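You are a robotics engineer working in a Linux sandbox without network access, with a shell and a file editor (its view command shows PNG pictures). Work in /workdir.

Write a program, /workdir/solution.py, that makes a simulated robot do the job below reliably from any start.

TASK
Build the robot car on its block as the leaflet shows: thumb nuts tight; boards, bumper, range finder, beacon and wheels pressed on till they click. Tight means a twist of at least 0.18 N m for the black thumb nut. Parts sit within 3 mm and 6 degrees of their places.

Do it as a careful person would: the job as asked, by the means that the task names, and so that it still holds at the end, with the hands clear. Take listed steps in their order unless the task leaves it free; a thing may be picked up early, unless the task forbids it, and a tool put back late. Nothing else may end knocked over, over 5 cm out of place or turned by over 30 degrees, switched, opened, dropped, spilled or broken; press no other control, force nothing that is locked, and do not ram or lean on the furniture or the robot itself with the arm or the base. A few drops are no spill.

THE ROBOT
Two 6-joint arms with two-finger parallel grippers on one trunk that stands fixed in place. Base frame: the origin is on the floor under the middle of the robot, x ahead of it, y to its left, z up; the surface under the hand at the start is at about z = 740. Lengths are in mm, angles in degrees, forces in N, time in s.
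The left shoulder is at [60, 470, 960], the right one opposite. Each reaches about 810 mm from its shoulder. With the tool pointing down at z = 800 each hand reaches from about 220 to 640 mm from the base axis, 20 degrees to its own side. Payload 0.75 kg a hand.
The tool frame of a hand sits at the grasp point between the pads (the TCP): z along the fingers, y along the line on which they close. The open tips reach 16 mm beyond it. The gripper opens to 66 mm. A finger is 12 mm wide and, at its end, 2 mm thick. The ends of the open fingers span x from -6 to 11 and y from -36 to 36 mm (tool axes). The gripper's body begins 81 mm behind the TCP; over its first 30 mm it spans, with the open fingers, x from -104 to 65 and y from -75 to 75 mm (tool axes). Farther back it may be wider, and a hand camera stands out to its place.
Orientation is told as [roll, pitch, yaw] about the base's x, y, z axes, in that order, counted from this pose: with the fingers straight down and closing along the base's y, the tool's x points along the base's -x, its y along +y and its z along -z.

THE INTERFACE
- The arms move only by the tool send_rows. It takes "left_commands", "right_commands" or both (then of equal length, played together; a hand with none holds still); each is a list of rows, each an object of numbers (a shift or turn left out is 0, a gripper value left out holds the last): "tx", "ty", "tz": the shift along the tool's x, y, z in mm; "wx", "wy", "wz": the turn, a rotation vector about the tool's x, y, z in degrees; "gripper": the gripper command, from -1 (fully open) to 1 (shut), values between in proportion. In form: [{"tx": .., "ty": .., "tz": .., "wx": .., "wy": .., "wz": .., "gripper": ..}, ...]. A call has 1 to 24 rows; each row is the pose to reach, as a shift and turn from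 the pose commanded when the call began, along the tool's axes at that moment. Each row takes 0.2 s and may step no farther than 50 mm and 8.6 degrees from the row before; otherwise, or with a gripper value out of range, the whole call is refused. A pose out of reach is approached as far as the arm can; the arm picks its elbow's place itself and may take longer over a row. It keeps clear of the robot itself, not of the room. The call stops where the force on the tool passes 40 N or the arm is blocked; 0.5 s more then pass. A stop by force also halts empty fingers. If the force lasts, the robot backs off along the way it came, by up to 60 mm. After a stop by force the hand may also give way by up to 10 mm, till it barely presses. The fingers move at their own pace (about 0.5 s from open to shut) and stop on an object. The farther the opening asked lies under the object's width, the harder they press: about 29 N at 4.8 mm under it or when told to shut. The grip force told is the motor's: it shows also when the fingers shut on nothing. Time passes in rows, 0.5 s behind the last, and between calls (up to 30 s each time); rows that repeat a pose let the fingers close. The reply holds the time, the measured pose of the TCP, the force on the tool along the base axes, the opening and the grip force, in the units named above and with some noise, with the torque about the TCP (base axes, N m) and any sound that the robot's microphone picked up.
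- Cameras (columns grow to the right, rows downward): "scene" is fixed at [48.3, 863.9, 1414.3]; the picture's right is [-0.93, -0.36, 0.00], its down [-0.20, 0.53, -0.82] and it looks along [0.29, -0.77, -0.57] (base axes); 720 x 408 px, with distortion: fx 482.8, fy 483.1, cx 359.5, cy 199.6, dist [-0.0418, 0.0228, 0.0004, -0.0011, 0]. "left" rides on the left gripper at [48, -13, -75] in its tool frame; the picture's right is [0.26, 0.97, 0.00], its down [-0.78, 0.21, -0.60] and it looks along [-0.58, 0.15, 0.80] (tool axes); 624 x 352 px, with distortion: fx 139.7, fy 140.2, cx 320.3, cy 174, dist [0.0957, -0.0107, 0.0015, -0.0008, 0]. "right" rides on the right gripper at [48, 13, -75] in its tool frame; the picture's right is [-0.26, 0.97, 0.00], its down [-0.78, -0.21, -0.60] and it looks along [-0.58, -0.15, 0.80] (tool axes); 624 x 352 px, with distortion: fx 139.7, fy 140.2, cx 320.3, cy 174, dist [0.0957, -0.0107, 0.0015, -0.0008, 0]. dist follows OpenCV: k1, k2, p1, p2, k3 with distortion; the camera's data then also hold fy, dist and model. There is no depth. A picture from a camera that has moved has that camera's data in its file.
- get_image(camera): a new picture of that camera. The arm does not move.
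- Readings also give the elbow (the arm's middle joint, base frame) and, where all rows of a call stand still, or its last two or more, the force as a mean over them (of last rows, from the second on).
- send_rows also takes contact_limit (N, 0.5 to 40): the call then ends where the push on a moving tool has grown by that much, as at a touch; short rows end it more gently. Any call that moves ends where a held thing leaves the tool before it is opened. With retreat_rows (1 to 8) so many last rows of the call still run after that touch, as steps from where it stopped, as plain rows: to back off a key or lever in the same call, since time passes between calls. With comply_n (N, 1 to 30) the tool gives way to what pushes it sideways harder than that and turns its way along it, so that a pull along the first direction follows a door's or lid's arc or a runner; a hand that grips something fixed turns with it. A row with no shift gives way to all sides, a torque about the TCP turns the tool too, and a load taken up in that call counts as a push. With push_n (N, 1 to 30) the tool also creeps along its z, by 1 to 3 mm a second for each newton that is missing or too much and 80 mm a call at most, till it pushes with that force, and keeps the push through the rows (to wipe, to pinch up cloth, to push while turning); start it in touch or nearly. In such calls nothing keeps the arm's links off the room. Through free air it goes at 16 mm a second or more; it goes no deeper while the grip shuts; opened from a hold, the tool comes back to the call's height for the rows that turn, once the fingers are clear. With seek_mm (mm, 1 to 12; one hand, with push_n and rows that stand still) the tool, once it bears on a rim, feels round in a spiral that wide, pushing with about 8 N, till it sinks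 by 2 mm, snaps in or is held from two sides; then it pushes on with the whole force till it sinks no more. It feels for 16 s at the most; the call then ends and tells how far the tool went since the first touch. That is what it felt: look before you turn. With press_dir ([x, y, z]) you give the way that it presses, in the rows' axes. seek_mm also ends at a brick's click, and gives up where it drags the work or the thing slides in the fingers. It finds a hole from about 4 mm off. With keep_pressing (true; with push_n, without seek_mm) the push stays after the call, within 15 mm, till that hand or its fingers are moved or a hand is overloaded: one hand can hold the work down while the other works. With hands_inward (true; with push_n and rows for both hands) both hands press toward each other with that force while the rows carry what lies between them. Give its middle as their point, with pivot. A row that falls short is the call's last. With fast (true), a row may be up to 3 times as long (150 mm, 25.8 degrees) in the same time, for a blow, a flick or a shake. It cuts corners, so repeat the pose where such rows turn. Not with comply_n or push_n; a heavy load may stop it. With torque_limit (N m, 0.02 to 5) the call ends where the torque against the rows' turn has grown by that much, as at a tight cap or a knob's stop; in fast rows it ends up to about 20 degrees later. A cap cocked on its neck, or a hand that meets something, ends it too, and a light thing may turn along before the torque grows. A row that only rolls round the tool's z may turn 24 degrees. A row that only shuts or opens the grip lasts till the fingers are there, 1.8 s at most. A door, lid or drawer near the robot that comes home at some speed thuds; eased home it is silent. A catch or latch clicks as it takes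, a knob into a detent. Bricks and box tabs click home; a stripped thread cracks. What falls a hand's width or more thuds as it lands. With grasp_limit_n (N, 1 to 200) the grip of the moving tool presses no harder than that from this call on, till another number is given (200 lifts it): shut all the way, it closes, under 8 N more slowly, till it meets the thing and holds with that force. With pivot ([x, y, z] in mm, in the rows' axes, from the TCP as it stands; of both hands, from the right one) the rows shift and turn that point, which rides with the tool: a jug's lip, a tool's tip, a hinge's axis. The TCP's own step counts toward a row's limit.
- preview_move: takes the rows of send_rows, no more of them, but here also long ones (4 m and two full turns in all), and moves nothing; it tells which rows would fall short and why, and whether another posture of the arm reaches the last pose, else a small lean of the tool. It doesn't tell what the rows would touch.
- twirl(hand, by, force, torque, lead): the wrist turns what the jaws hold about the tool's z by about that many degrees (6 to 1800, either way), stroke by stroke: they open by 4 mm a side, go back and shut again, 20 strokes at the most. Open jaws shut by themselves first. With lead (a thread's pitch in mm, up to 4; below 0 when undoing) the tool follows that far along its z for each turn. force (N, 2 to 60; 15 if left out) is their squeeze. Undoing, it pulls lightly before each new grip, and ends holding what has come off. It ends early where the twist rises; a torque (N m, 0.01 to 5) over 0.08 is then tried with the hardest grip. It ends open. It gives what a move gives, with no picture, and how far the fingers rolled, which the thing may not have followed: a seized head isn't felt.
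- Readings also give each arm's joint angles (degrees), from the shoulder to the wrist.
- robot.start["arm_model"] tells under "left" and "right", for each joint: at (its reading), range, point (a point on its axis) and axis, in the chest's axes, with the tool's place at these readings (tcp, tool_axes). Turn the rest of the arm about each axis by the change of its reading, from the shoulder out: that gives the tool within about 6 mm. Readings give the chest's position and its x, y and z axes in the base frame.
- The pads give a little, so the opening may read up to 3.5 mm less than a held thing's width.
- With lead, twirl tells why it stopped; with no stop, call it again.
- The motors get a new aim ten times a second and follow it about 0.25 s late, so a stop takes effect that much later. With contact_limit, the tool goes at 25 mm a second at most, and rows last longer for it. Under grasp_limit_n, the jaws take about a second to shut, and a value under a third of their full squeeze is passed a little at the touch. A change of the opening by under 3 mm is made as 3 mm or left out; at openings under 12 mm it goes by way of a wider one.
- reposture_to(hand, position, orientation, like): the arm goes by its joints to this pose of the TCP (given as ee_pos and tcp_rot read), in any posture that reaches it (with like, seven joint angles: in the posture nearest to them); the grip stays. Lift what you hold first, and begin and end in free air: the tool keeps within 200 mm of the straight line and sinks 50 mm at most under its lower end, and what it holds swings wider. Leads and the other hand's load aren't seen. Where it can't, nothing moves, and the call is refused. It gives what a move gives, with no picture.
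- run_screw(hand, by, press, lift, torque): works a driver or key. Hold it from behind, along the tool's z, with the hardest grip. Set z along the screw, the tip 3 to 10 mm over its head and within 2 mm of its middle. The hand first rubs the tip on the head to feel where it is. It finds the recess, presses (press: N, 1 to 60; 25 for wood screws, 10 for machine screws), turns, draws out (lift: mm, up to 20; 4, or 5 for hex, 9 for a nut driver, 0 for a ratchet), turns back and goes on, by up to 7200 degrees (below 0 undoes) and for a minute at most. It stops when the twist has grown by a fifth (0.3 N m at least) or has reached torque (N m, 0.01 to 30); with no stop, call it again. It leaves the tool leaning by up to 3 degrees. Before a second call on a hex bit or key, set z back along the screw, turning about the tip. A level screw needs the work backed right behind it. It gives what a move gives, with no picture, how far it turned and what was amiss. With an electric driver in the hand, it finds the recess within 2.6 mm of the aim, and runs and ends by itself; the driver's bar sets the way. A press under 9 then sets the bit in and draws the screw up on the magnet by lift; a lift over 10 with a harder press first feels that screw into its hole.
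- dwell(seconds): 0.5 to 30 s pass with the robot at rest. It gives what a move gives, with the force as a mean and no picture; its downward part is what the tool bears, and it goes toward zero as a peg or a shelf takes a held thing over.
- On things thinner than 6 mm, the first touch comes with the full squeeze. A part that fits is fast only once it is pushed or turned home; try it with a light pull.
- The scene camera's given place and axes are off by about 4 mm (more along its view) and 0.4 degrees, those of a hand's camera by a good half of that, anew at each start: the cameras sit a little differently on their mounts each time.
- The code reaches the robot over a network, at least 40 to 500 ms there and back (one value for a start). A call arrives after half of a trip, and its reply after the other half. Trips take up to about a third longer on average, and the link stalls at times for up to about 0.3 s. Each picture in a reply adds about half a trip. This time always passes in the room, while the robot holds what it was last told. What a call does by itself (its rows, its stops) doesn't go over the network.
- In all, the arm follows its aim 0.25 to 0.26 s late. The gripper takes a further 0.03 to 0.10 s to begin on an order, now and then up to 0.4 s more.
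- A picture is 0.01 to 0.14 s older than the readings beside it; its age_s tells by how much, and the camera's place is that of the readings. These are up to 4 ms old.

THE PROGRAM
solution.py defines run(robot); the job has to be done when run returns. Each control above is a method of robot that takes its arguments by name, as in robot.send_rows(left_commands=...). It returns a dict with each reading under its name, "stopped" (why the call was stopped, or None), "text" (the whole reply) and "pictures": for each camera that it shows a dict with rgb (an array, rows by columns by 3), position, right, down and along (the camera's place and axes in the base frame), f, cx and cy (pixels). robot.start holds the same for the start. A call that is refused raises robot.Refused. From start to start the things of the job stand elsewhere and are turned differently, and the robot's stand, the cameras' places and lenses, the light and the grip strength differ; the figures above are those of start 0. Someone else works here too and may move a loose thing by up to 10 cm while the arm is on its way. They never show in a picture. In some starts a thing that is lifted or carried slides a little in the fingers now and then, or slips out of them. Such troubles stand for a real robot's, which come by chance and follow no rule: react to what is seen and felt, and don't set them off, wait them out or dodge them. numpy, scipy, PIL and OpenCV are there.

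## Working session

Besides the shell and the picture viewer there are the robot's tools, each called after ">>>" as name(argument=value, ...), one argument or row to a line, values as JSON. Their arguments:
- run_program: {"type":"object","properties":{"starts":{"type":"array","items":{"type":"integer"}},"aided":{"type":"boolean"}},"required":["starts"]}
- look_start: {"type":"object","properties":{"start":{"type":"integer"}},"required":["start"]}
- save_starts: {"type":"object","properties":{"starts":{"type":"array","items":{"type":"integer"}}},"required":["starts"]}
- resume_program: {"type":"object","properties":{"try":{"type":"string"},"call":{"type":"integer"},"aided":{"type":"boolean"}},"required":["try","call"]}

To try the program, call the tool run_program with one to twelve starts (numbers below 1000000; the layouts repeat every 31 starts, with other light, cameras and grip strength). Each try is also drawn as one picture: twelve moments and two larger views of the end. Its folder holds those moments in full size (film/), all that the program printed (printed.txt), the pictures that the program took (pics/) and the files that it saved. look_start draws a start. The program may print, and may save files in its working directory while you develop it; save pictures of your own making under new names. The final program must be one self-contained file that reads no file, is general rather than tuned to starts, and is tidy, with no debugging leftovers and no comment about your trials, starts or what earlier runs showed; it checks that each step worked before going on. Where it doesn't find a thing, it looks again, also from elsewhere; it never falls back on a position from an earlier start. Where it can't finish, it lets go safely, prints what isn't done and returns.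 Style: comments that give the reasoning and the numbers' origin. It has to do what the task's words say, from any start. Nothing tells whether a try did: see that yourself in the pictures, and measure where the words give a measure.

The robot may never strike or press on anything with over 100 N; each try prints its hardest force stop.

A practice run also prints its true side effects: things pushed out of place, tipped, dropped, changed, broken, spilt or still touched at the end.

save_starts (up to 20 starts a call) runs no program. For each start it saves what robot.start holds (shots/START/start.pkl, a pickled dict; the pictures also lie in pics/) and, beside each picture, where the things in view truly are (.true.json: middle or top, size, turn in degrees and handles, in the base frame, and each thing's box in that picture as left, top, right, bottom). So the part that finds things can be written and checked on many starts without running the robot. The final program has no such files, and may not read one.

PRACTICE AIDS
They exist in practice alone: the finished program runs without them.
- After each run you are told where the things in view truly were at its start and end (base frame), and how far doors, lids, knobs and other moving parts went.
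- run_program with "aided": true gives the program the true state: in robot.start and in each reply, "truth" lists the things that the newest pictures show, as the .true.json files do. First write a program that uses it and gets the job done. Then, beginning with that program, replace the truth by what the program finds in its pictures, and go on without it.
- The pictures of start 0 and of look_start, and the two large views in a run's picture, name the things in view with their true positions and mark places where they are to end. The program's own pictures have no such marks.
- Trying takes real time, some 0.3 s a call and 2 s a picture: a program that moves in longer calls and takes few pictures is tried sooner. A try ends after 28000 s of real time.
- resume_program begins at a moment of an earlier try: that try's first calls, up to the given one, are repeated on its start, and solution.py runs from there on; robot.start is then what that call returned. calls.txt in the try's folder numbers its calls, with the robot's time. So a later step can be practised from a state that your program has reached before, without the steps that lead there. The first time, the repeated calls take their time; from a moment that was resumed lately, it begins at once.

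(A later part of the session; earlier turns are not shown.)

```bash
cd /workdir && cat src/a_geometry.py src/b_models.py
```

```text
import copy
import itertools

import cv2
import numpy as np
from scipy.linalg import block_diag
from scipy.spatial import ConvexHull
from scipy.spatial.transform import Rotation

# ----------------------------------------------------------------------------------------------
# Poses: 4 x 4 matrices, mm and degrees.
# ----------------------------------------------------------------------------------------------

X, Y, Z = np.eye(3)


def turn(vector):
    """The rotation matrix of a rotation vector in degrees."""
    return cv2.Rodrigues(np.radians(np.array(vector, float)))[0]


def turn_of(R):
    """The rotation vector of a rotation matrix, in degrees."""
    return Rotation.from_matrix(R[:3, :3]).as_rotvec(degrees=True)


def pose(position=(0, 0, 0), R=np.eye(3)):
    T = np.eye(4)
    T[:3, :3], T[:3, 3] = R, position
    return T


def flat(x, y, z, yaw=0.0):
    """A level pose."""
    return pose((x, y, z), turn(Z * yaw))


def inverse(T):
    return pose(-T[:3, :3].T @ T[:3, 3], T[:3, :3].T)


def apply(T, points):
    return np.asarray(points, float) @ T[:3, :3].T + T[:3, 3]


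def step(six):
    """The pose of a shift and a rotation vector."""
    return pose(six[:3], turn(six[3:]))


def step_of(T):
    return np.r_[T[:3, 3], turn_of(T)]


def adjoint(T):
    """Turns a small six-step in the frame T into the same motion in the frame that T is given in."""
    R = T[:3, :3]
    return np.block([[R, np.radians(np.cross(T[:3, 3], R.T).T)], [np.zeros((3, 3)), R]])


def shifted(T, shift):
    """T, moved along the axes of the frame that it is given in."""
    return pose(T[:3, 3] + shift, T[:3, :3])


def heading(vector):
    return np.degrees(np.arctan2(vector[1], vector[0]))


def wrap(angle, period=360.0):
    return (angle + period / 2) % period - period / 2


def norm(vector):
    return float(np.linalg.norm(vector))


class Solid:
    """A convex solid of one colour: its corners, and its faces as normal . x <= offset."""

    def __init__(self, corners, colour):
        self.corners = np.array(corners, float)
        planes = np.unique(ConvexHull(self.corners).equations.round(5), axis=0)
        self.normals, self.offsets = planes[:, :3], -planes[:, 3]
        self.colour = np.array(colour, np.float32)


def box(xs, ys, zs, colour):
    return Solid(list(itertools.product(xs, ys, zs)), colour)


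def prism(outline, ends, colour, axis=2):
    """An outline (in the two other coordinates) drawn out along an axis."""
    return Solid([np.insert(np.array(p, float), axis, e) for e in ends for p in outline], colour)


def circle(centre, radius, sides=16):
    a = (np.arange(sides) + 0.5) * 2 * np.pi / sides
    return np.array(centre) + np.c_[np.cos(a), np.sin(a)] * radius * 2 / (1 + np.cos(np.pi / sides))


def rod(centre, radius, ends, colour, axis=2, sides=16):
    return prism(circle(centre, radius, sides), ends, colour, axis)


def turned(profile, colour, axis=2, sides=16):
    """A body of revolution from (radius, height) pairs."""
    return Solid([np.insert(p, axis, h) for r, h in profile for p in circle((0, 0), r, sides)], colour)


def rounded(xs, ys, radius):
    """The outline of a rectangle with round corners."""
    return [(x - sx * radius * (1 - np.cos(a)), y - sy * radius * (1 - np.sin(a)))
            for x, sx in zip(xs, (-1, 1)) for y, sy in zip(ys, (-1, 1))
            for a in np.linspace(0, np.pi / 2, 4)]


class Node:
    """Something with a pose T in its parent's frame, and solids if it can be seen.

    expected and covariance (of a six-step along its own axes) are what is known of T before a
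    picture is fitted.
    """

    def __init__(self, name, T, solids=(), parent=None):
        self.name, self.T, self.solids, self.parent = name, T.copy(), list(solids), parent
        self.expected, self.covariance = T.copy(), np.eye(6)
        self.corners = np.vstack([s.corners for s in self.solids] or [np.zeros(3)])
        self.low, self.high = self.corners.min(0), self.corners.max(0)
        self.middle = (self.low + self.high) / 2

    def world(self):
        return self.T if self.parent is None else self.parent.world() @ self.T

    def centre(self):
        return apply(self.world(), self.middle)

    def chain(self):
        return [self] + ([] if self.parent is None else self.parent.chain())

    def expect(self, spread, frame=None):
        """Take it to be where it is, give or take a spread along and about the axes of a frame."""
        A = np.eye(6) if frame is None else adjoint(inverse(self.world()) @ frame)
        self.expected, self.covariance = self.T.copy(), A @ np.diag(np.square(spread)) @ A.T
        return self

    def attach(self, parent):
        """Hang this on another parent (None: the room) without moving it."""
        T = self.world()
        self.T, self.parent = (T if parent is None else inverse(parent.world()) @ T), parent


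# ----------------------------------------------------------------------------------------------
# The kit. Sizes are measured from close pictures of the parts; colours are as they appear beside
# the table's top when that is balanced to TABLE. Each part is drawn as it sits in the car, whose
# frame has x toward the rear, y across and z up from the chassis; the origin is under its middle.
# ----------------------------------------------------------------------------------------------

TABLE, WALL, PAPER, WOOD = (150, 168, 176), (185, 183, 175), (235, 233, 222), (195, 160, 110)
BLUE, BLACK, DARK = (62, 118, 195), (52, 52, 52), (42, 42, 42)
YELLOW, RIM, BRASS, ORANGE, AMBER = (222, 190, 28), (135, 110, 18), (147, 127, 68), (226, 112, 48), (215, 138, 45)
WHITE, LIGHT, GREY, STEEL = (225, 225, 220), (195, 195, 193), (146, 146, 148), (155, 150, 140)
RED, GREEN, PURPLE, CREAM = (165, 48, 48), (52, 76, 62), (88, 72, 100), (195, 186, 155)
SIDES = (-1, 1)


def mirrored(half):
    return half + [(x, -y) for x, y in half]


def bay(front, rear, side, leg, heights):
    """Four corner guides, 2 mm thick, round the space front..rear by -side..side."""
    return [wall for x, out in ((front, -1), (rear, 1)) for s in SIDES for wall in (
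        box((x, x + 2 * out), (s * (side + 2), s * (side - leg)), heights, BLACK),
        box((x + 2 * out, x - leg * out), (s * side, s * (side + 2)), heights, BLACK))]


def chassis_model():
    end, narrow, wide, under = P(113), P(40), P(54.9), (P(-2.3), 0)
    neck, hip, rump, corner = P(-45), P(92), P(104), P(5.9)
    solids = [prism(mirrored([(-end, narrow - corner), (corner - end, narrow), (end - corner, narrow),
                              (end, narrow - corner)]), under, BLUE),
              prism(mirrored([(P(-56.9), narrow), (neck, wide), (hip, wide), (rump, narrow)]), under, BLUE)]
    solids += bay(P(-110), P(-94), P(20.9), P(5.5), (0, P(5.1)))         # bumper
    solids += bay(P(-63.5), P(-18.5), P(22.4), P(7.5), (0, P(5.6)))  # driver board
    solids += bay(P(-11.6), P(21.5), P(29.9), P(8.5), (0, P(9)))       # cell pack
    nose, tail, inner, outer, high = P(24.2), P(91), P(31.9), P(51.9), (0, P(7.8))
    rails, slot, pitch, lane = ((P(44), P(51.9)), (P(71), P(89))), P(-28.5), P(20), P(45.5)
    for s in SIDES:                                                  # motor bays and slots
        solids += [box(xs, (s * inner, s * outer), high, BLACK) for xs in ((nose - 2, nose), (tail, tail + 2))]
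        solids += [box(xs, (s * a, s * b), high, BLACK) for xs in rails
                   for a, b in ((inner - 2, inner), (outer, outer + 2))]
        solids += [box((slot + k * pitch - 5.5, slot + k * pitch + 5.5), (s * (lane - 1.5), s * (lane + 1.5)),
                       (0, 0.05), (120, 135, 145)) for k in range(3)]
    return solids


def stud_model():
    """Only the threaded ends can be seen well: the polished shanks mirror the chassis."""
    radius, ends = P(3.1), (P(44), P(57))
    return [rod((s * 75, 0), radius, ends, LIGHT) for s in SIDES]


def block_model():
    floor, top, half, side, end, inner, outer = P(-43.7), P(-36.6), P(51.8), P(44.6), P(127.3), P(87), P(116.6)
    return [box((-end, end), (-half, half), (floor, top), WOOD)] + [
        box((s * inner, s * outer), (-side, side), (top, -3), WOOD) for s in SIDES]


def deck_model():
    top = P(4.6)
    solids = [prism(rounded((-114.5, 114.5), (-43, 43), P(6.1)), (0, top), LIGHT)]
    high = (top, P(9.7))
    solids += bay(P(-111.6), P(-93.5), P(15), P(5.5), high)          # range finder
    solids += bay(P(-58.6), P(-12.8), P(38.9), P(8.5), high)           # breadboard
    solids += bay(P(-3.9), P(58.6), P(39.8), P(8.6), high)               # controller board
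    front, rear, side, tall = P(91.8), P(111), P(14.1), (top, P(22.7))   # battery pocket
    solids += [box(xs, (-side - 2, side + 2), tall, BLACK) for xs in ((front - 2, front), (rear, rear + 2))]
    solids += [box((front, rear), (s * side, s * (side + 2)), tall, BLACK) for s in SIDES]
    centre = (P(-74.6), P(-30))                                      # beacon ring
    inner, outer = circle(centre, P(6.6), 10), circle(centre, P(8.9), 10)
    solids += [prism([inner[k - 1], inner[k], outer[k - 1], outer[k]], high, BLACK) for k in range(10)]
    paint, y, barb, head, shaft = (top, top + 0.05), P(28.4), P(-74.1), P(9), P(3.1)
    solids += [prism([(P(-82.9), y), (barb, y - head), (barb, y + head)], paint, (215, 45, 40)),
               box((barb, P(-67.1)), (y - shaft, y + shaft), paint, (215, 45, 40))]
    return solids + [rod((s * 75, 0), 3.5, paint, (95, 90, 85)) for s in SIDES]


def stand_model():
    """The wooden H that the deck comes on, in the deck's frame."""
    return [box(xs, (-half, half), (-20, 0), WOOD) for xs, half in (((-74, -58), 25.5), ((-58, 45), 10), ((45, 61), 25.5))]


def motor_model(s):
    """s is the side of the car that it goes on; the long end of its shaft points there."""
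    half, neck, can, cap, flats, strap = P(9.1), P(-4.6), P(-15.4), P(-25.6), P(8.5), P(9.2)

    def barrel(xs, radius, colour):
        return prism(np.clip(circle((0, 11), radius), (-flats, 0), (flats, 23)), xs, colour, 0)

    low, high, r = P(7.8), P(14.1), P(9.5)
    return [prism(rounded((neck, P(32.3)), (0, P(21.6)), 2.5), (-half, half), YELLOW, 1),
            barrel((can, neck), P(10.3), YELLOW), barrel((cap, can), r, STEEL), barrel((P(-30.6), cap), r, DARK),
            box((P(-32.2), can), (-strap, strap), (low, high), (165, 165, 160)),
            rod((P(20.9), 11), 2.7, (s * P(-14), s * P(21.6)), WHITE, 1, 10)]


def clamp_model():
    half, under, top, block_end = P(11.2), 5, P(10), P(31)
    tab, inner, outer = P(5.9), P(16.1), P(39.9)
    return [prism(rounded((-half, half), (-51, 51), P(6.2)), (under, top), GREY),
            box((-half, half), (-block_end, block_end), (0, under), GREY),
            rod((0, 0), P(3.5), (top, top + 0.05), DARK)] + [
        box((-tab, tab), (s * inner, s * outer), (top, 18), (162, 162, 164)) for s in SIDES]


def cells_model():
    half, end, inside, apart, radius, top = P(14.8), P(28.9), P(24.5), P(8), P(7.3), P(29.6)
    return ([box((-half, half), (s * inside, s * end), (0, top), DARK) for s in SIDES]
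            + [rod((s * apart, z), radius, (-inside, inside), CREAM, 1, 12) for z in (7.5, 22.4) for s in SIDES]
            + [box((-1.5, 1.5), (-inside, inside), (0, P(27.6)), DARK),
               box((-half, half), (-inside, inside), (P(12.1), P(19)), DARK)])


def driver_model():
    half, top, high, blue, sink, caps = P(21.6), P(5.9), P(15.7), (62, 98, 165), P(11), P(14.7)
    sides, inner, outer, ring, radius = (P(1.6), P(12.1)), P(13.1), P(20.3), P(18.5), P(4.1)
    tips, spine, peak, paint = P(-21.2), P(-10.9), P(29.5), (top, top + 0.05)
    fins = [((tips, spine), (y - 0.55, y + 0.55)) for y in np.linspace(-sink, sink, 6)] + [((spine, P(-7.3)), (-sink, sink))]
    diodes, near, far = (P(-13.9), P(1)), P(14.9), P(18.7)
    return ([box((-half, half), (-half, half), (0, top - 1.5), (200, 190, 175)),
             box((-half, half), (-half, half), (top - 1.5, top), (140, 44, 44)),
             box((P(14), P(20.7)), (P(-14.5), P(1.4)), (top, high), blue)]
            + [box(xs, ys, zs, colour) for xs, ys in fins
               for zs, colour in (((top, peak - 0.05), (50, 42, 42)), ((peak - 0.05, peak), (105, 100, 95)))]
            + [rod(centre, radius, zs, colour, sides=10) for centre in ((P(3.5), P(-6.2)), (P(9.4), P(6.6)))
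               for zs, colour in (((top, caps - 0.05), (85, 50, 50)), ((caps - 0.05, caps), (205, 203, 195)))]
            + [box(sides, (s * inner, s * outer), (top, high), blue) for s in SIDES]
            + [box(diodes, (s * near, s * far), paint, (70, 42, 42)) for s in SIDES]
            + [rod((a * ring, b * ring), 2.6, paint, (150, 140, 130), sides=8) for a in SIDES for b in SIDES])


def bumper_model():
    half, under, end, strip = P(6.7), P(6.6), P(49.9), P(48.5)
    return [prism(rounded((-half, half), (-end, end), 2), (under, P(19.8)), ORANGE),
            box((P(-10.8), -half), (-strip, strip), (P(7.6), P(18.7)), BLACK),
            box((-7, 7), (-20, 20), (0, under), ORANGE)]


def spacer_model(length):
    return [rod((0, 0), P(7.8), (0, length), BRASS), rod((0, 0), P(3.4), (length, length + 0.05), (70, 55, 25))]


def nut_model():
    under, top = P(5.2), P(14.9)
    return [rod((0, 0), P(12.7), (under, top), BLACK, sides=20), rod((0, 0), 7, (0, under), BLACK),
            rod((0, 0), 3, (top, top + 0.05), (15, 15, 15))]


def controller_model():
    half, end, tray, top, header = P(30.3), P(38.9), 8, 9.6, P(17.7)
    x, y, r = P(11.4), P(7.6), P(7)
    return [box((-half, half), (-end, end), (0, tray), WHITE),
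            box((P(-27), P(27.1)), (P(-35.9), P(36)), (tray, top), GREEN),
            box((P(-25.7), P(-23)), (P(-15.7), P(32.2)), (top, header), DARK),
            box((P(23.4), P(26)), (P(-6), P(32)), (top, header), DARK),
            box((P(-18.9), P(-7)), (P(-40), P(-23.9)), (top, P(20.4)), LIGHT),
            box((P(10.2), P(20.7)), (P(-36), P(-27.1)), (top, P(19.2)), DARK),
            box((P(0.2), P(9.8)), (P(23.6), P(34)), (top, 12), STEEL),
            rod((P(14.3), P(-11)), 3.2, (top, 15), WHITE, sides=10),
            rod((P(13.1), P(-18.4)), 3.2, (top, 15), WHITE, sides=10),
            box((P(-3.7), P(0)), (P(-25), P(-14.1)), (top, 13), STEEL),
            prism([(x - r, y), (x + r, y), (x, y - r), (x, y + r)], (top, top + 1.5), (70, 70, 72))]


def breadboard_model():
    half, end, top, field, outer, hole_x, hole_y = P(22), P(38), P(9.9), P(29.1), P(19.3), P(16), P(33.3)
    paint, nub, nubs = (top, top + 0.05), P(20.3), (0, P(7))
    return ([box((-half, half), (-end, end), (0, top), WHITE),
             box((-2, 2), (-end - 1.5, -end), nubs, WHITE),
             box((-outer, outer), (-field, field), paint, (200, 200, 195)),
             box((-1.2, 1.2), (-field, field), (top, top + 0.1), (120, 120, 116))]
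            + [box((-half - 1.5, -half), (s * nub - 2, s * nub + 2), nubs, WHITE) for s in SIDES]
            + [rod((a * hole_x, b * hole_y), 2.3, paint, (110, 108, 102), sides=8) for a in SIDES for b in SIDES])


def battery_model():
    half, end, top = P(8.5), P(13), P(46.1)
    return [prism(rounded((-half, half), (-end, end), 2), (0, top), PURPLE),
            box((1.2 - half, half - 1.2), (1.2 - end, end - 1.2), (top, top + 0.05), BLACK)] + [
        rod((0, s * 6.4), 3.3, (top, top + 2), STEEL, sides=8) for s in SIDES]


def finder_model():
    foot, sole, back, board, half, plate = P(13.8), P(6.3), P(9.5), P(3.5), P(22.2), P(11.9)
    eye, level, radius, mesh, front = P(9.6), P(18.6), P(7.3), P(5.5), P(-8.9)
    return [box((back - 16, back), (-foot, foot), (0, sole), WHITE),
            box((board + 1.6, back), (-plate, plate), (sole, P(23.2)), WHITE),
            box((board, board + 1.6), (-half, half), (P(8.8), P(26.9)), (130, 48, 46))] + [
        solid for s in SIDES for solid in (rod((s * eye, level), radius, (front, board), (175, 175, 172), 0, 12),
                                           rod((s * eye, level), mesh, (front - 0.05, front), BLACK, 0, 12))]


def beacon_model():
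    plug, base, radius, top = P(4.8), P(13.4), P(8.1), P(31.6)
    return [rod((0, 0), P(5.9), (0, plug), BLACK), rod((0, 0), P(8.9), (plug, base), BLACK),
            turned([(radius, base), (radius, top - 7), (0.85 * radius, top - 3.3), (0.5 * radius, top - 0.8),
                    (0.1, top)], AMBER)]


def wheel_model():
    """About its axle."""
    half, shoulder, tread, wall, rim = P(12.7), P(10), P(32.5), P(29.7), P(25.7)
    return [turned([(wall, -half), (tread, -shoulder), (tread, shoulder), (wall, half)], (50, 49, 49), 1, 24),
            rod((0, 0), rim, (-half - 0.05, half + 0.05), RIM, 1, 24)]


def leaflet_model():
    """An A3 card, from the middle of its lower edge; it leans back by 30 degrees."""
    return [prism([(0, 0), (2, 0), (150.5, 257), (148.5, 257)], (-210, 210), PAPER, 1)]


def finger_model(s):
    """In the tool's axes, from the inner face of its tip; s is its side. The wedge comes first."""
    tip, waist, root, grey = 16, P(-32.4), P(-55.2), (62, 62, 62)
    back, front, thick = P(-2.5), P(7.8), P(0.6)
    back_waist, front_waist, inner_waist, outer_waist = P(-20), P(17.1), P(4.9), P(23.5)
    back_root, inner_root, outer_root = P(-28), P(7.2), P(26.9)
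    at_waist = [(x, s * y, waist) for x in (back_waist, front_waist) for y in (inner_waist, outer_waist)]
    knuckle = circle((P(16.7), P(-49.4)), P(9.6), 12)
    return [Solid([(x, s * y, tip) for x in (back, front) for y in (0, thick)] + at_waist, grey),
            Solid(at_waist + [(x, s * y, root) for x in (back_root, 15) for y in (inner_root, outer_root)], grey),
            prism(knuckle, (s * inner_root, s * outer_root), grey, 1),
            box((P(-19.5), P(18)), (s * P(7.7), s * P(27.2)), (-82, root), grey)]
```

```bash
cd /workdir && cat src/c_vision.py src/d_search.py
```

```text
# ----------------------------------------------------------------------------------------------
# Seeing: draw the models as the camera should see them, and move them till the edges agree.
# ----------------------------------------------------------------------------------------------

FOCAL, WIDTH, HEIGHT = 160.0, 640, 368      # the undistorted picture; it covers the whole lens
CENTRE = np.array([WIDTH - 1, HEIGHT - 1]) / 2
HALF_PROFILE = 3.0                          # px to each side of an edge: twice the worst blur
PROFILE_STEP = 0.5
EDGE_NOISE = 1.0                            # px; generous, as neighbouring points err together


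class View:
    """One picture of a hand camera, undistorted and balanced, with the node of its camera."""

    def __init__(self, picture, camera, balance=(1, 1, 1), blur=1.1):
        lens = np.array([[picture["f"], 0, picture["cx"] - 0.3], [0, picture["fy"], picture["cy"] - 0.3], [0, 0, 1]])
        ideal = np.array([[FOCAL, 0, CENTRE[0]], [0, FOCAL, CENTRE[1]], [0, 0, 1]])
        u, v = cv2.initUndistortRectifyMap(lens, np.array(picture["dist"], float), None, ideal,
                                           (WIDTH, HEIGHT), cv2.CV_32FC1)
        rgb = np.asarray(picture["rgb"], np.float32)
        self.image = cv2.remap(rgb, u, v, cv2.INTER_CUBIC, borderMode=cv2.BORDER_REPLICATE)
        self.image *= np.float32(balance)
        self.usable = (u > 1) & (v > 1) & (u < rgb.shape[1] - 2) & (v < rgb.shape[0] - 2)
        self.camera, self.blur = camera, blur

    def pixels(self, points):
        p = apply(inverse(self.camera.world()), points)
        return CENTRE + FOCAL * p[..., :2] / np.maximum(p[..., 2:], 1e-3)

    def on_level(self, pixels, z):
        """Where the rays through these pixels meet the level z."""
        T, n = self.camera.world(), (np.asarray(pixels, float) - CENTRE) / FOCAL
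        rays = n @ T[:3, :2].T + T[:3, 2]
        return T[:3, 3] + rays * (z - T[2, 3]) / np.minimum(rays[..., 2:], -1e-3)

    def window(self, nodes, margin):
        """The part of the picture (left, top, right, bottom) that these nodes cover."""
        eye = inverse(self.camera.world())
        spans = [extent(apply(eye @ n.world(), n.corners)) for n in nodes]
        spans = np.array([s for s in spans if s is not None]).reshape(-1, 4)
        if not len(spans):
            return 0, 0, 0, 0
        low = np.clip(spans[:, :2].min(0) - margin, 0, (WIDTH, HEIGHT))
        high = np.clip(spans[:, 2:].max(0) + margin, 0, (WIDTH, HEIGHT))
        return (*low.astype(int), *np.ceil(high).astype(int))


def extent(corners):
    """The pixel box of a convex set of points in the camera's frame; None if it is out of view."""
    near = 3.0
    ahead = corners[:, 2] > near
    if not ahead.any():
        return None
    if not ahead.all():
        a, b = corners[ahead][:, None], corners[~ahead][None]
        cut = a + (b - a) * ((near - a[..., 2:]) / (b[..., 2:] - a[..., 2:]))
        corners = np.vstack([corners[ahead], cut.reshape(-1, 3)])
    p = CENTRE + FOCAL * corners[:, :2] / corners[:, 2:]
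    low, high = p.min(0), p.max(0)
    if high[0] < 0 or high[1] < 0 or low[0] > WIDTH or low[1] > HEIGHT:
        return None
    return low[0], low[1], high[0], high[1]


def draw(view, nodes, window=(0, 0, WIDTH, HEIGHT), fine=2):
    """Render nodes: colour, 1 / depth and the number of the solid, at fine x fine per pixel.

    Along a ray, 1 / depth of a plane is linear in the pixel. A convex solid is hit where the last
    face that the ray enters is nearer than the first that it leaves.
    """
    left, top, right, bottom = window
    xs = ((left - 0.5 + (np.arange((right - left) * fine) + 0.5) / fine - CENTRE[0]) / FOCAL).astype(np.float32)
    ys = ((top - 0.5 + (np.arange((bottom - top) * fine) + 0.5) / fine - CENTRE[1]) / FOCAL).astype(np.float32)
    nearness = np.zeros((len(ys), len(xs)), np.float32)
    face = np.zeros(nearness.shape, np.int32)
    colours, solid_of, owners = [np.float32([WALL])], [[-1]], []
    count, eye = 1, inverse(view.camera.world())
    for node in nodes:
        W = node.world()
        M = eye @ W
        for solid in node.solids:
            owners.append((node, solid))
            span = extent(apply(M, solid.corners))
            if span is None:
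                continue
            u0, v0, u1, v1 = (int(min(max((s - o + 0.5) * fine + pad, 0), n)) for s, o, pad, n in
                              zip(span, (left, top) * 2, (-1, -1, 2, 2), (len(xs), len(ys)) * 2))
            normals = solid.normals @ M[:3, :3].T
            offsets = solid.offsets + normals @ M[:3, 3]
            front = offsets < 0
            if u1 <= u0 or v1 <= v0 or not front.any():
                continue
            k = (normals / np.where(np.abs(offsets) < 1e-6, 1e-6, offsets)[:, None]).astype(np.float32)
            across = k[:, :1] * xs[u0:u1]
            down = k[:, 1:2] * ys[v0:v1] + k[:, 2:]
            entering = across[front][:, None, :] + down[front][:, :, None]
            enter = entering.min(0)
            leave = (across[~front][:, None, :] + down[~front][:, :, None]).max(0)
            hit = enter > np.maximum(leave, nearness[v0:v1, u0:u1], out=leave)
            shade = 0.72 + 0.28 * (solid.normals[front] @ W[2, :3])     # the light comes from above
            first = np.full(enter.shape, count, np.int32)
            for i in range(1, len(entering)):
                np.copyto(first, count + i, where=entering[i] == enter)
            np.copyto(nearness[v0:v1, u0:u1], enter, where=hit)
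            np.copyto(face[v0:v1, u0:u1], first, where=hit)
            colours.append(np.float32(shade[:, None] * solid.colour))
            solid_of.append([len(owners) - 1] * len(shade))
            count += len(shade)
    return np.vstack(colours).take(face, 0), nearness, np.concatenate(solid_of).take(face), owners


def soften(colour, fine, blur):
    small = cv2.resize(colour, None, fx=1 / fine, fy=1 / fine, interpolation=cv2.INTER_AREA)
    return cv2.GaussianBlur(small, (0, 0), blur, borderType=cv2.BORDER_REPLICATE)


def profiles(image, pixels, normals, half):
    """The colours on short lines across edges, each averaged over 2 px along its edge."""
    line = np.arange(-half, half + 0.01, PROFILE_STEP)
    at = pixels[:, None] + normals[:, None] * line[:, None]
    along = (normals[:, ::-1] * (1, -1))[:, None]
    return sum(cv2.remap(image, np.float32(at + side * along), None, cv2.INTER_LINEAR,
                         borderMode=cv2.BORDER_REPLICATE) for side in (-0.8, 0, 0.8)) / 3


class Edges:
    """Points on the drawn edges of the wanted nodes, and how well the picture matches each of
    them at every shift across the edge, up to reach pixels."""

    def __init__(self, view, nodes, wanted, reach):
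        self.view, self.count = view, 0
        left, top, right, bottom = window = view.window(wanted, HALF_PROFILE + 3)
        if right - left < 8 or bottom - top < 8:
            return
        colour, nearness, number, owners = draw(view, nodes, window)
        drawn = soften(colour, 2, view.blur)
        rank = np.array([nodes.index(n) for n, _ in owners] + [-1])
        is_wanted = np.array([n in wanted for n, _ in owners] + [False])

        # An edge belongs to the nearer solid; where two touch, to the node that is listed later.
        grey = colour @ np.float32([1.0, 1.3, 0.7])
        found = []
        for dv, du in ((0, 1), (1, 0)):
            v, u = np.nonzero(np.abs(grey[dv:, du:] - grey[:len(grey) - dv, :grey.shape[1] - du]) > 12)
            a, b = number[v, u], number[v + dv, u + du]
            second = nearness[v + dv, u + du] > nearness[v, u] * (1 + 0.02 * np.sign(rank[a] - rank[b]))
            own = np.where(second, b, a)
            near = np.where(second, nearness[v + dv, u + du], nearness[v, u])
            found.append(np.c_[(u + du / 2) / 2 - 0.25, (v + dv / 2) / 2 - 0.25, near, own][is_wanted[own]])
        found = np.vstack(found)

        # Keep the clearest straight piece of edge in each cell of 3 px.
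        gx, gy = (cv2.Sobel(drawn, cv2.CV_32F, *d, scale=1 / 8) for d in ((1, 0), (0, 1)))
        u, v = np.round(found[:, :2]).astype(int).T
        xx, xy, yy = (cv2.blur((p * q) @ np.ones(3, np.float32), (3, 3))[v, u]
                      for p, q in ((gx, gx), (gx, gy), (gy, gy)))
        clear = np.hypot(xx - yy, 2 * xy)
        usable = cv2.erode(view.usable.astype(np.uint8), np.ones((7, 7)))[v + top, u + left] > 0
        keep = np.nonzero(usable & (clear > 0.6 * (xx + yy)) & (clear > 25))[0]
        keep = keep[np.argsort(-clear[keep])]
        keep = keep[np.unique(u[keep] // 3 * 1000 + v[keep] // 3, return_index=True)[1]]
        if not len(keep):
            return
        angle = 0.5 * np.arctan2(2 * xy, xx - yy)[keep]
        self.normals, local = np.c_[np.cos(angle), np.sin(angle)], found[keep, :2]
        self.pixels, self.count = local + (left, top), len(keep)
        self.solids = [owners[int(i)][1] for i in found[keep, 3]]
        self.nodes, self.owner = nodes, rank[found[keep, 3].astype(int)]
        rays = np.c_[(self.pixels - CENTRE) / FOCAL, np.ones(len(keep))]
        depth, T = 1 / found[keep, 2:3], view.camera.world()
        self.points = apply(T, rays * depth)
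        # How many pixels a point's picture moves across its edge per mm, along the room's axes.
        self.slopes = np.c_[self.normals, -(self.normals * rays[:, :2]).sum(1)] * FOCAL / depth @ T[:3, :3].T

        # Correlation ignores light and shade; contrast and hue have to be of the right kind, too.
        model = profiles(drawn, local, self.normals, HALF_PROFILE)
        seen = profiles(view.image, self.pixels, self.normals, HALF_PROFILE + reach)
        seen = np.lib.stride_tricks.sliding_window_view(seen, model.shape[1], 1)
        model_mean, seen_mean = model.mean(1), seen.mean(3)
        model, seen = model - model_mean[:, None], seen - seen_mean[..., None]
        model_size = np.sqrt((model ** 2).sum((1, 2)))[:, None] + 1e-3
        seen_size = np.sqrt(np.einsum("nscl,nscl->ns", seen, seen)) + 1e-3
        self.correlation = np.einsum("nlc,nscl->ns", model, seen) / model_size / seen_size
        tint = np.log((seen_mean + 12).clip(1) / (model_mean[:, None] + 12))
        light = tint.mean(2)
        shade = np.clip(np.median(light), -0.7, 0.2)                  # the hand shades what is near it
        self.score = (np.clip((self.correlation - 0.5) / 0.5, 0, 1) ** 2
                      * np.exp(-0.5 * ((np.log(seen_size / model_size) - light) / 0.9) ** 2
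                               - 0.5 * ((light - shade) / 0.7) ** 2 - 0.5 * tint.var(2) / 0.2 ** 2))
        self.strength = np.minimum(model_size[:, 0] / (model_mean.mean(1) + 12), 2.0)
        self.shifts = np.arange(-reach, reach + 0.01, PROFILE_STEP)

        # The three best peaks of each point, placed between the samples by a parabola.
        before, mid, after = self.correlation[:, :-2], self.correlation[:, 1:-1], self.correlation[:, 2:]
        height = np.where((mid >= before) & (mid > after), self.score[:, 1:-1], 0)
        place = self.shifts[1:-1] + PROFILE_STEP * 0.5 * (after - before) / np.maximum(2 * mid - before - after, 1e-6)
        best = np.argsort(-height, 1)[:, :3]
        self.peak_shift = np.take_along_axis(place, best, 1).clip(-reach, reach)
        self.peak_score = np.take_along_axis(height, best, 1)

    def jacobian(self, free):
        """Pixels across each edge per mm and degree of the free nodes' own six steps."""
        J = np.zeros((self.count, 6 * len(free)))
        for i, node in enumerate(free):
            moves = np.array([node in n.chain() for n in self.nodes], float)[self.owner]
            moves -= node in self.view.camera.chain()
            W = node.world()
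            slopes, arms = self.slopes @ W[:3, :3], apply(inverse(W), self.points)
            J[:, 6 * i:6 * i + 6] = np.c_[slopes, np.cross(arms, slopes) * np.pi / 180] * moves[:, None]
        return J

    def of(self, node):
        return self.owner == self.nodes.index(node)

    def targets(self, predicted, width):
        """For each point the peak that best suits the predicted shift, and its weight."""
        weights = self.peak_score / (1 + ((self.peak_shift - predicted[:, None]) / width) ** 2) ** 2
        best = weights.argmax(1)[:, None]
        return np.take_along_axis(self.peak_shift, best, 1)[:, 0], np.take_along_axis(weights, best, 1)[:, 0]


def fit(views, nodes, free, wanted, reaches=(6, 3)):
    """Move the free nodes till the edges of the wanted ones lie on those of the pictures.

    The free nodes are left with their new covariance. Returns for each wanted node how well its
    edge points were found where they belong (0 to 1) and how many there are.
    """
    prior = np.linalg.inv(block_diag(*(node.covariance for node in free)))
    for reach in reaches:
        sets = [e for e in (Edges(view, nodes, wanted, reach) for view in views) if e.count]
        jacobians = [e.jacobian(free) for e in sets]
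        offset = np.concatenate([step_of(inverse(node.expected) @ node.T) for node in free])
        move = np.zeros(len(prior))
        for width in np.geomspace(reach * 0.7, max(reach * 0.15, 0.6), 7):
            H, g = prior.copy(), -prior @ offset
            for edges, J in zip(sets, jacobians):
                shift, weight = edges.targets(J @ move, width)
                weight = weight / EDGE_NOISE ** 2
                H += J.T @ (J * weight[:, None])
                g += J.T @ (weight * shift)
            move = np.linalg.solve(H, g)
        for i, node in enumerate(free):
            node.T = node.T @ step(move[6 * i:6 * i + 6])
    covariance = np.linalg.inv(H)
    for i, node in enumerate(free):
        node.covariance = covariance[6 * i:6 * i + 6, 6 * i:6 * i + 6]
    agreement = {}
    for node in wanted:
        found, strength = np.hstack([np.array([e.targets(J @ move, 1.5)[1], e.strength])[:, e.of(node)]
                                     for e, J in zip(sets, jacobians)] + [np.zeros((2, 0))])
        agreement[node] = (found @ strength / (strength.sum() + 1e-9), len(found))
    return agreement


def snap(view, nodes, wanted, node, steps, reach):
    """Try the node at each of these six-steps from where it is and move it to the best one."""
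    edges = Edges(view, nodes, wanted, reach)
    if not edges.count:
        return 0.0
    some = np.arange(0, edges.count, 1 + edges.count // 400)
    shifts = steps @ edges.jacobian([node])[some].T
    index = np.round((shifts + reach) / PROFILE_STEP).astype(int).clip(-1, len(edges.shifts))
    total = np.pad(edges.score, ((0, 0), (0, 1)))[some, index].mean(1)
    node.T = node.T @ step(steps[total.argmax()])
    return float(total.max())


# ----------------------------------------------------------------------------------------------
# Searching: where would a model explain colours in the pictures that nothing known explains?
# ----------------------------------------------------------------------------------------------

TABLE_TOP = 740.0
FARTHEST = 420.0        # mm from a camera; beyond it a small part covers too few pixels
ANY_COLOUR = 0.65       # the cost of a wrong colour on a part, which has print, shine and blurred detail


def tones(colour):
    """Brightness and two hues on a log scale, so that shade changes only the first."""
    c = np.log(np.maximum(colour, 0) + np.float32(12))
    return np.stack([(c[..., 0] + c[..., 1] + c[..., 2]) / 3, c[..., 0] - c[..., 1], c[..., 2] - c[..., 1]], -1)


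def unlike(seen, model):
    """From 0 for the same tone toward 1. Strong hues vary more, and dark ones are noisier."""
    hue = 0.022 + 0.25 * np.maximum(np.hypot(model[..., 1], model[..., 2]) - 0.14, 0) + 1.5 * np.exp(-model[..., 0])
    d = seen - model
    far = ((d[..., 0] / 0.25) ** 2 + (d[..., 1] ** 2 + d[..., 2] ** 2) / hue ** 2) ** 2
    return far / (far + 50)


def surface(solids, count):
    """About count points spread evenly over the outside: places, normals, colours, area of each."""
    triangles, normals, colours = [], [], []
    for solid in solids:
        hull = ConvexHull(solid.corners)
        triangles.append(solid.corners[hull.simplices])
        normals.append(hull.equations[:, :3])
        colours += [solid.colour] * len(hull.simplices)
    triangles, normals, colours = np.vstack(triangles), np.vstack(normals), np.array(colours)
    areas = np.linalg.norm(np.cross(*(triangles[:, 1:] - triangles[:, :1]).swapaxes(0, 1)), axis=1) / 2
    n = np.arange(4 * count) + 0.5
    which = np.searchsorted(np.cumsum(areas), n / len(n) * areas.sum())
    a, b = np.sqrt(n * 0.7548777 % 1), n * 0.5698403 % 1              # a low-discrepancy sequence
    points = np.einsum("nk,nkd->nd", np.c_[1 - a, a * (1 - b), a * b], triangles[which])
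    outside = np.nonzero(distance(solids, points + 0.02 * normals[which]) > 0)[0]
    keep = outside[np.linspace(0, len(outside) - 1, min(count, len(outside))).astype(int)]
    return points[keep], normals[which[keep]], colours[which[keep]], areas.sum() * len(outside) / len(n) / len(keep)


def distance(solids, points):
    """How far each point is outside the solids at least; below 0 inside."""
    beyond = np.vstack([s.normals for s in solids]) @ points.T - np.concatenate([s.offsets for s in solids])[:, None]
    return np.maximum.reduceat(beyond, np.cumsum([0] + [len(s.offsets) for s in solids[:-1]])).min(0)


class Evidence:
    """A view whose camera stays where it was, and how badly known things explain each pixel."""

    def __init__(self, view, known, hand):
        hidden = draw(view, hand, fine=1)[1] > 0
        self.view = copy.copy(view)
        self.view.camera = Node("camera", view.camera.world())
        self.view.usable = view.usable & (cv2.dilate(hidden.astype(np.uint8), np.ones((9, 9))) == 0)
        colour, nearness = draw(self.view, known, fine=1)[:2]
        bare = self.view.usable & np.all(colour == TABLE, 2) & (nearness > 1 / 300)
        if bare.sum() > 5000:                                  # the exposure differs between pictures
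            self.view.image = view.image * np.float32(TABLE / np.median(view.image[bare], 0))
        self.tones = tones(cv2.GaussianBlur(self.view.image, (0, 0), 0.7))
        self.unexplained, self.nearness = np.zeros((2, HEIGHT, WIDTH), np.float32)
        self.explain(known)

    def explain(self, known, window=(0, 0, WIDTH, HEIGHT)):
        left, top, right, bottom = window
        if right > left and bottom > top:
            colour, nearness = draw(self.view, known, window, 1)[:2]
            there = np.s_[top:bottom, left:right]
            self.unexplained[there] = unlike(self.tones[there], tones(soften(colour, 1, self.view.blur)))
            self.nearness[there] = np.where(self.view.usable[there], nearness, 1)

    def pixels(self, points):
        """For points in the camera's frame: their pixels' flat indices, and whether they show."""
        depth = np.maximum(points[..., 2], 1)
        u = (points[..., 0] / depth * FOCAL + (CENTRE[0] + 0.5)).clip(0, WIDTH - 1).astype(np.int32)
        v = (points[..., 1] / depth * FOCAL + (CENTRE[1] + 0.5)).clip(0, HEIGHT - 1).astype(np.int32)
        index = v * WIDTH + u
        return index, (self.nearness.take(index) * (depth - 8) < 1) & (depth > 20)


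def oddness(evidence, points):
    """How unexplained each point looks on the whole, over the pictures that show it."""
    total, weight = np.zeros((2, len(points)))
    for e in evidence:
        p = apply(inverse(e.view.camera.T), points)
        index, shows = e.pixels(p)
        away = np.linalg.norm(p, axis=1)
        w = shows * (away < FARTHEST) / away ** 2
        total, weight = total + w * e.unexplained.take(index), weight + w
    return total / (weight + 1e-9)


def scores(evidence, skin, poses, shifts):
    """For each pose and shift of a thing, how much better it explains its pixels (-1 to 1)."""
    points, normals, colours, area = skin
    palette, colour_of = np.unique(colours, axis=0, return_inverse=True)
    total, weight = np.zeros((2, len(poses), len(shifts)), np.float32)
    for e in evidence:
        eye = inverse(e.view.camera.T)
        moved = np.float32(shifts @ eye[:3, :3].T)
        centres = moved + apply(eye @ poses[0], points.mean(0))
        away = np.linalg.norm(centres, axis=1)
        near = np.nonzero((away < FARTHEST) & (centres[:, 2] > 0.2 * away))[0]
        if not len(near):
            continue
        toward = np.float32(-centres[near] / away[near, None] ** 3 * area * FOCAL ** 2)
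        seen, unexplained = e.tones.reshape(-1, 3), e.unexplained.ravel()
        gains = np.concatenate([unexplained - np.minimum(unlike(seen, tone), ANY_COLOUR)
                                for tone in tones(np.float32(0.88 * palette))])
        for k, T in enumerate(poses):
            up = normals @ T[2, :3] > -0.5
            M = eye @ T
            index, shows = e.pixels(moved[near, None] + np.float32(apply(M, points[up])))
            w = np.maximum(toward @ np.float32(M[:3, :3] @ normals[up].T), 0) * shows
            total[k, near] += (w * gains.take(index + colour_of.ravel()[up] * len(seen))).sum(1)
            weight[k, near] += w.sum(1)
    return total / (weight + area * len(points) * 0.03)      # a glimpse of a corner counts for little


def lattice(xs, ys, pitch):
    return np.array(list(itertools.product(np.arange(xs[0], xs[1] + 0.1, pitch),
                                           np.arange(ys[0], ys[1] + 0.1, pitch), [0.0])))


def search(evidence, skin, rests, yaws, shifts):
    """The best of these resting poses, turns and shifts, then of finer steps round it."""
    points = apply(rests[0], skin[0])
    middle = points.mean(0)
    shifts = shifts[oddness(evidence, shifts + middle) > 0.4]
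    if not len(shifts):
        return -1.0, None
    # A thing has table round it; a patch of something large and unknown has not.
    ring = np.c_[circle(middle[:2], np.linalg.norm(points - middle, axis=1).max() + 10, 12), np.full(12, TABLE_TOP)]
    crowded = oddness(evidence, (shifts[:, None] + ring).reshape(-1, 3)).reshape(-1, 12).mean(1)
    poses = [flat(0, 0, 0, yaw) @ rest for rest in rests for yaw in yaws]
    for _ in range(2):
        table = scores(evidence, skin, [shifted(T, shifts[0]) for T in poses], shifts - shifts[0]) - 0.3 * crowded
        k, n = np.unravel_index(table.argmax(), table.shape)
        best, score, crowded = shifted(poses[k], shifts[n]), float(table[k, n]), np.ravel(crowded)[n % np.size(crowded)]
        poses = [flat(0, 0, 0, yaw) @ poses[k] for yaw in ((-9, -6, -3, 0, 3, 6, 9) if len(yaws) > 1 else (0,))]
        shifts = shifts[n] + lattice((-6, 6), (-6, 6), 1.5)
    return score, best
```

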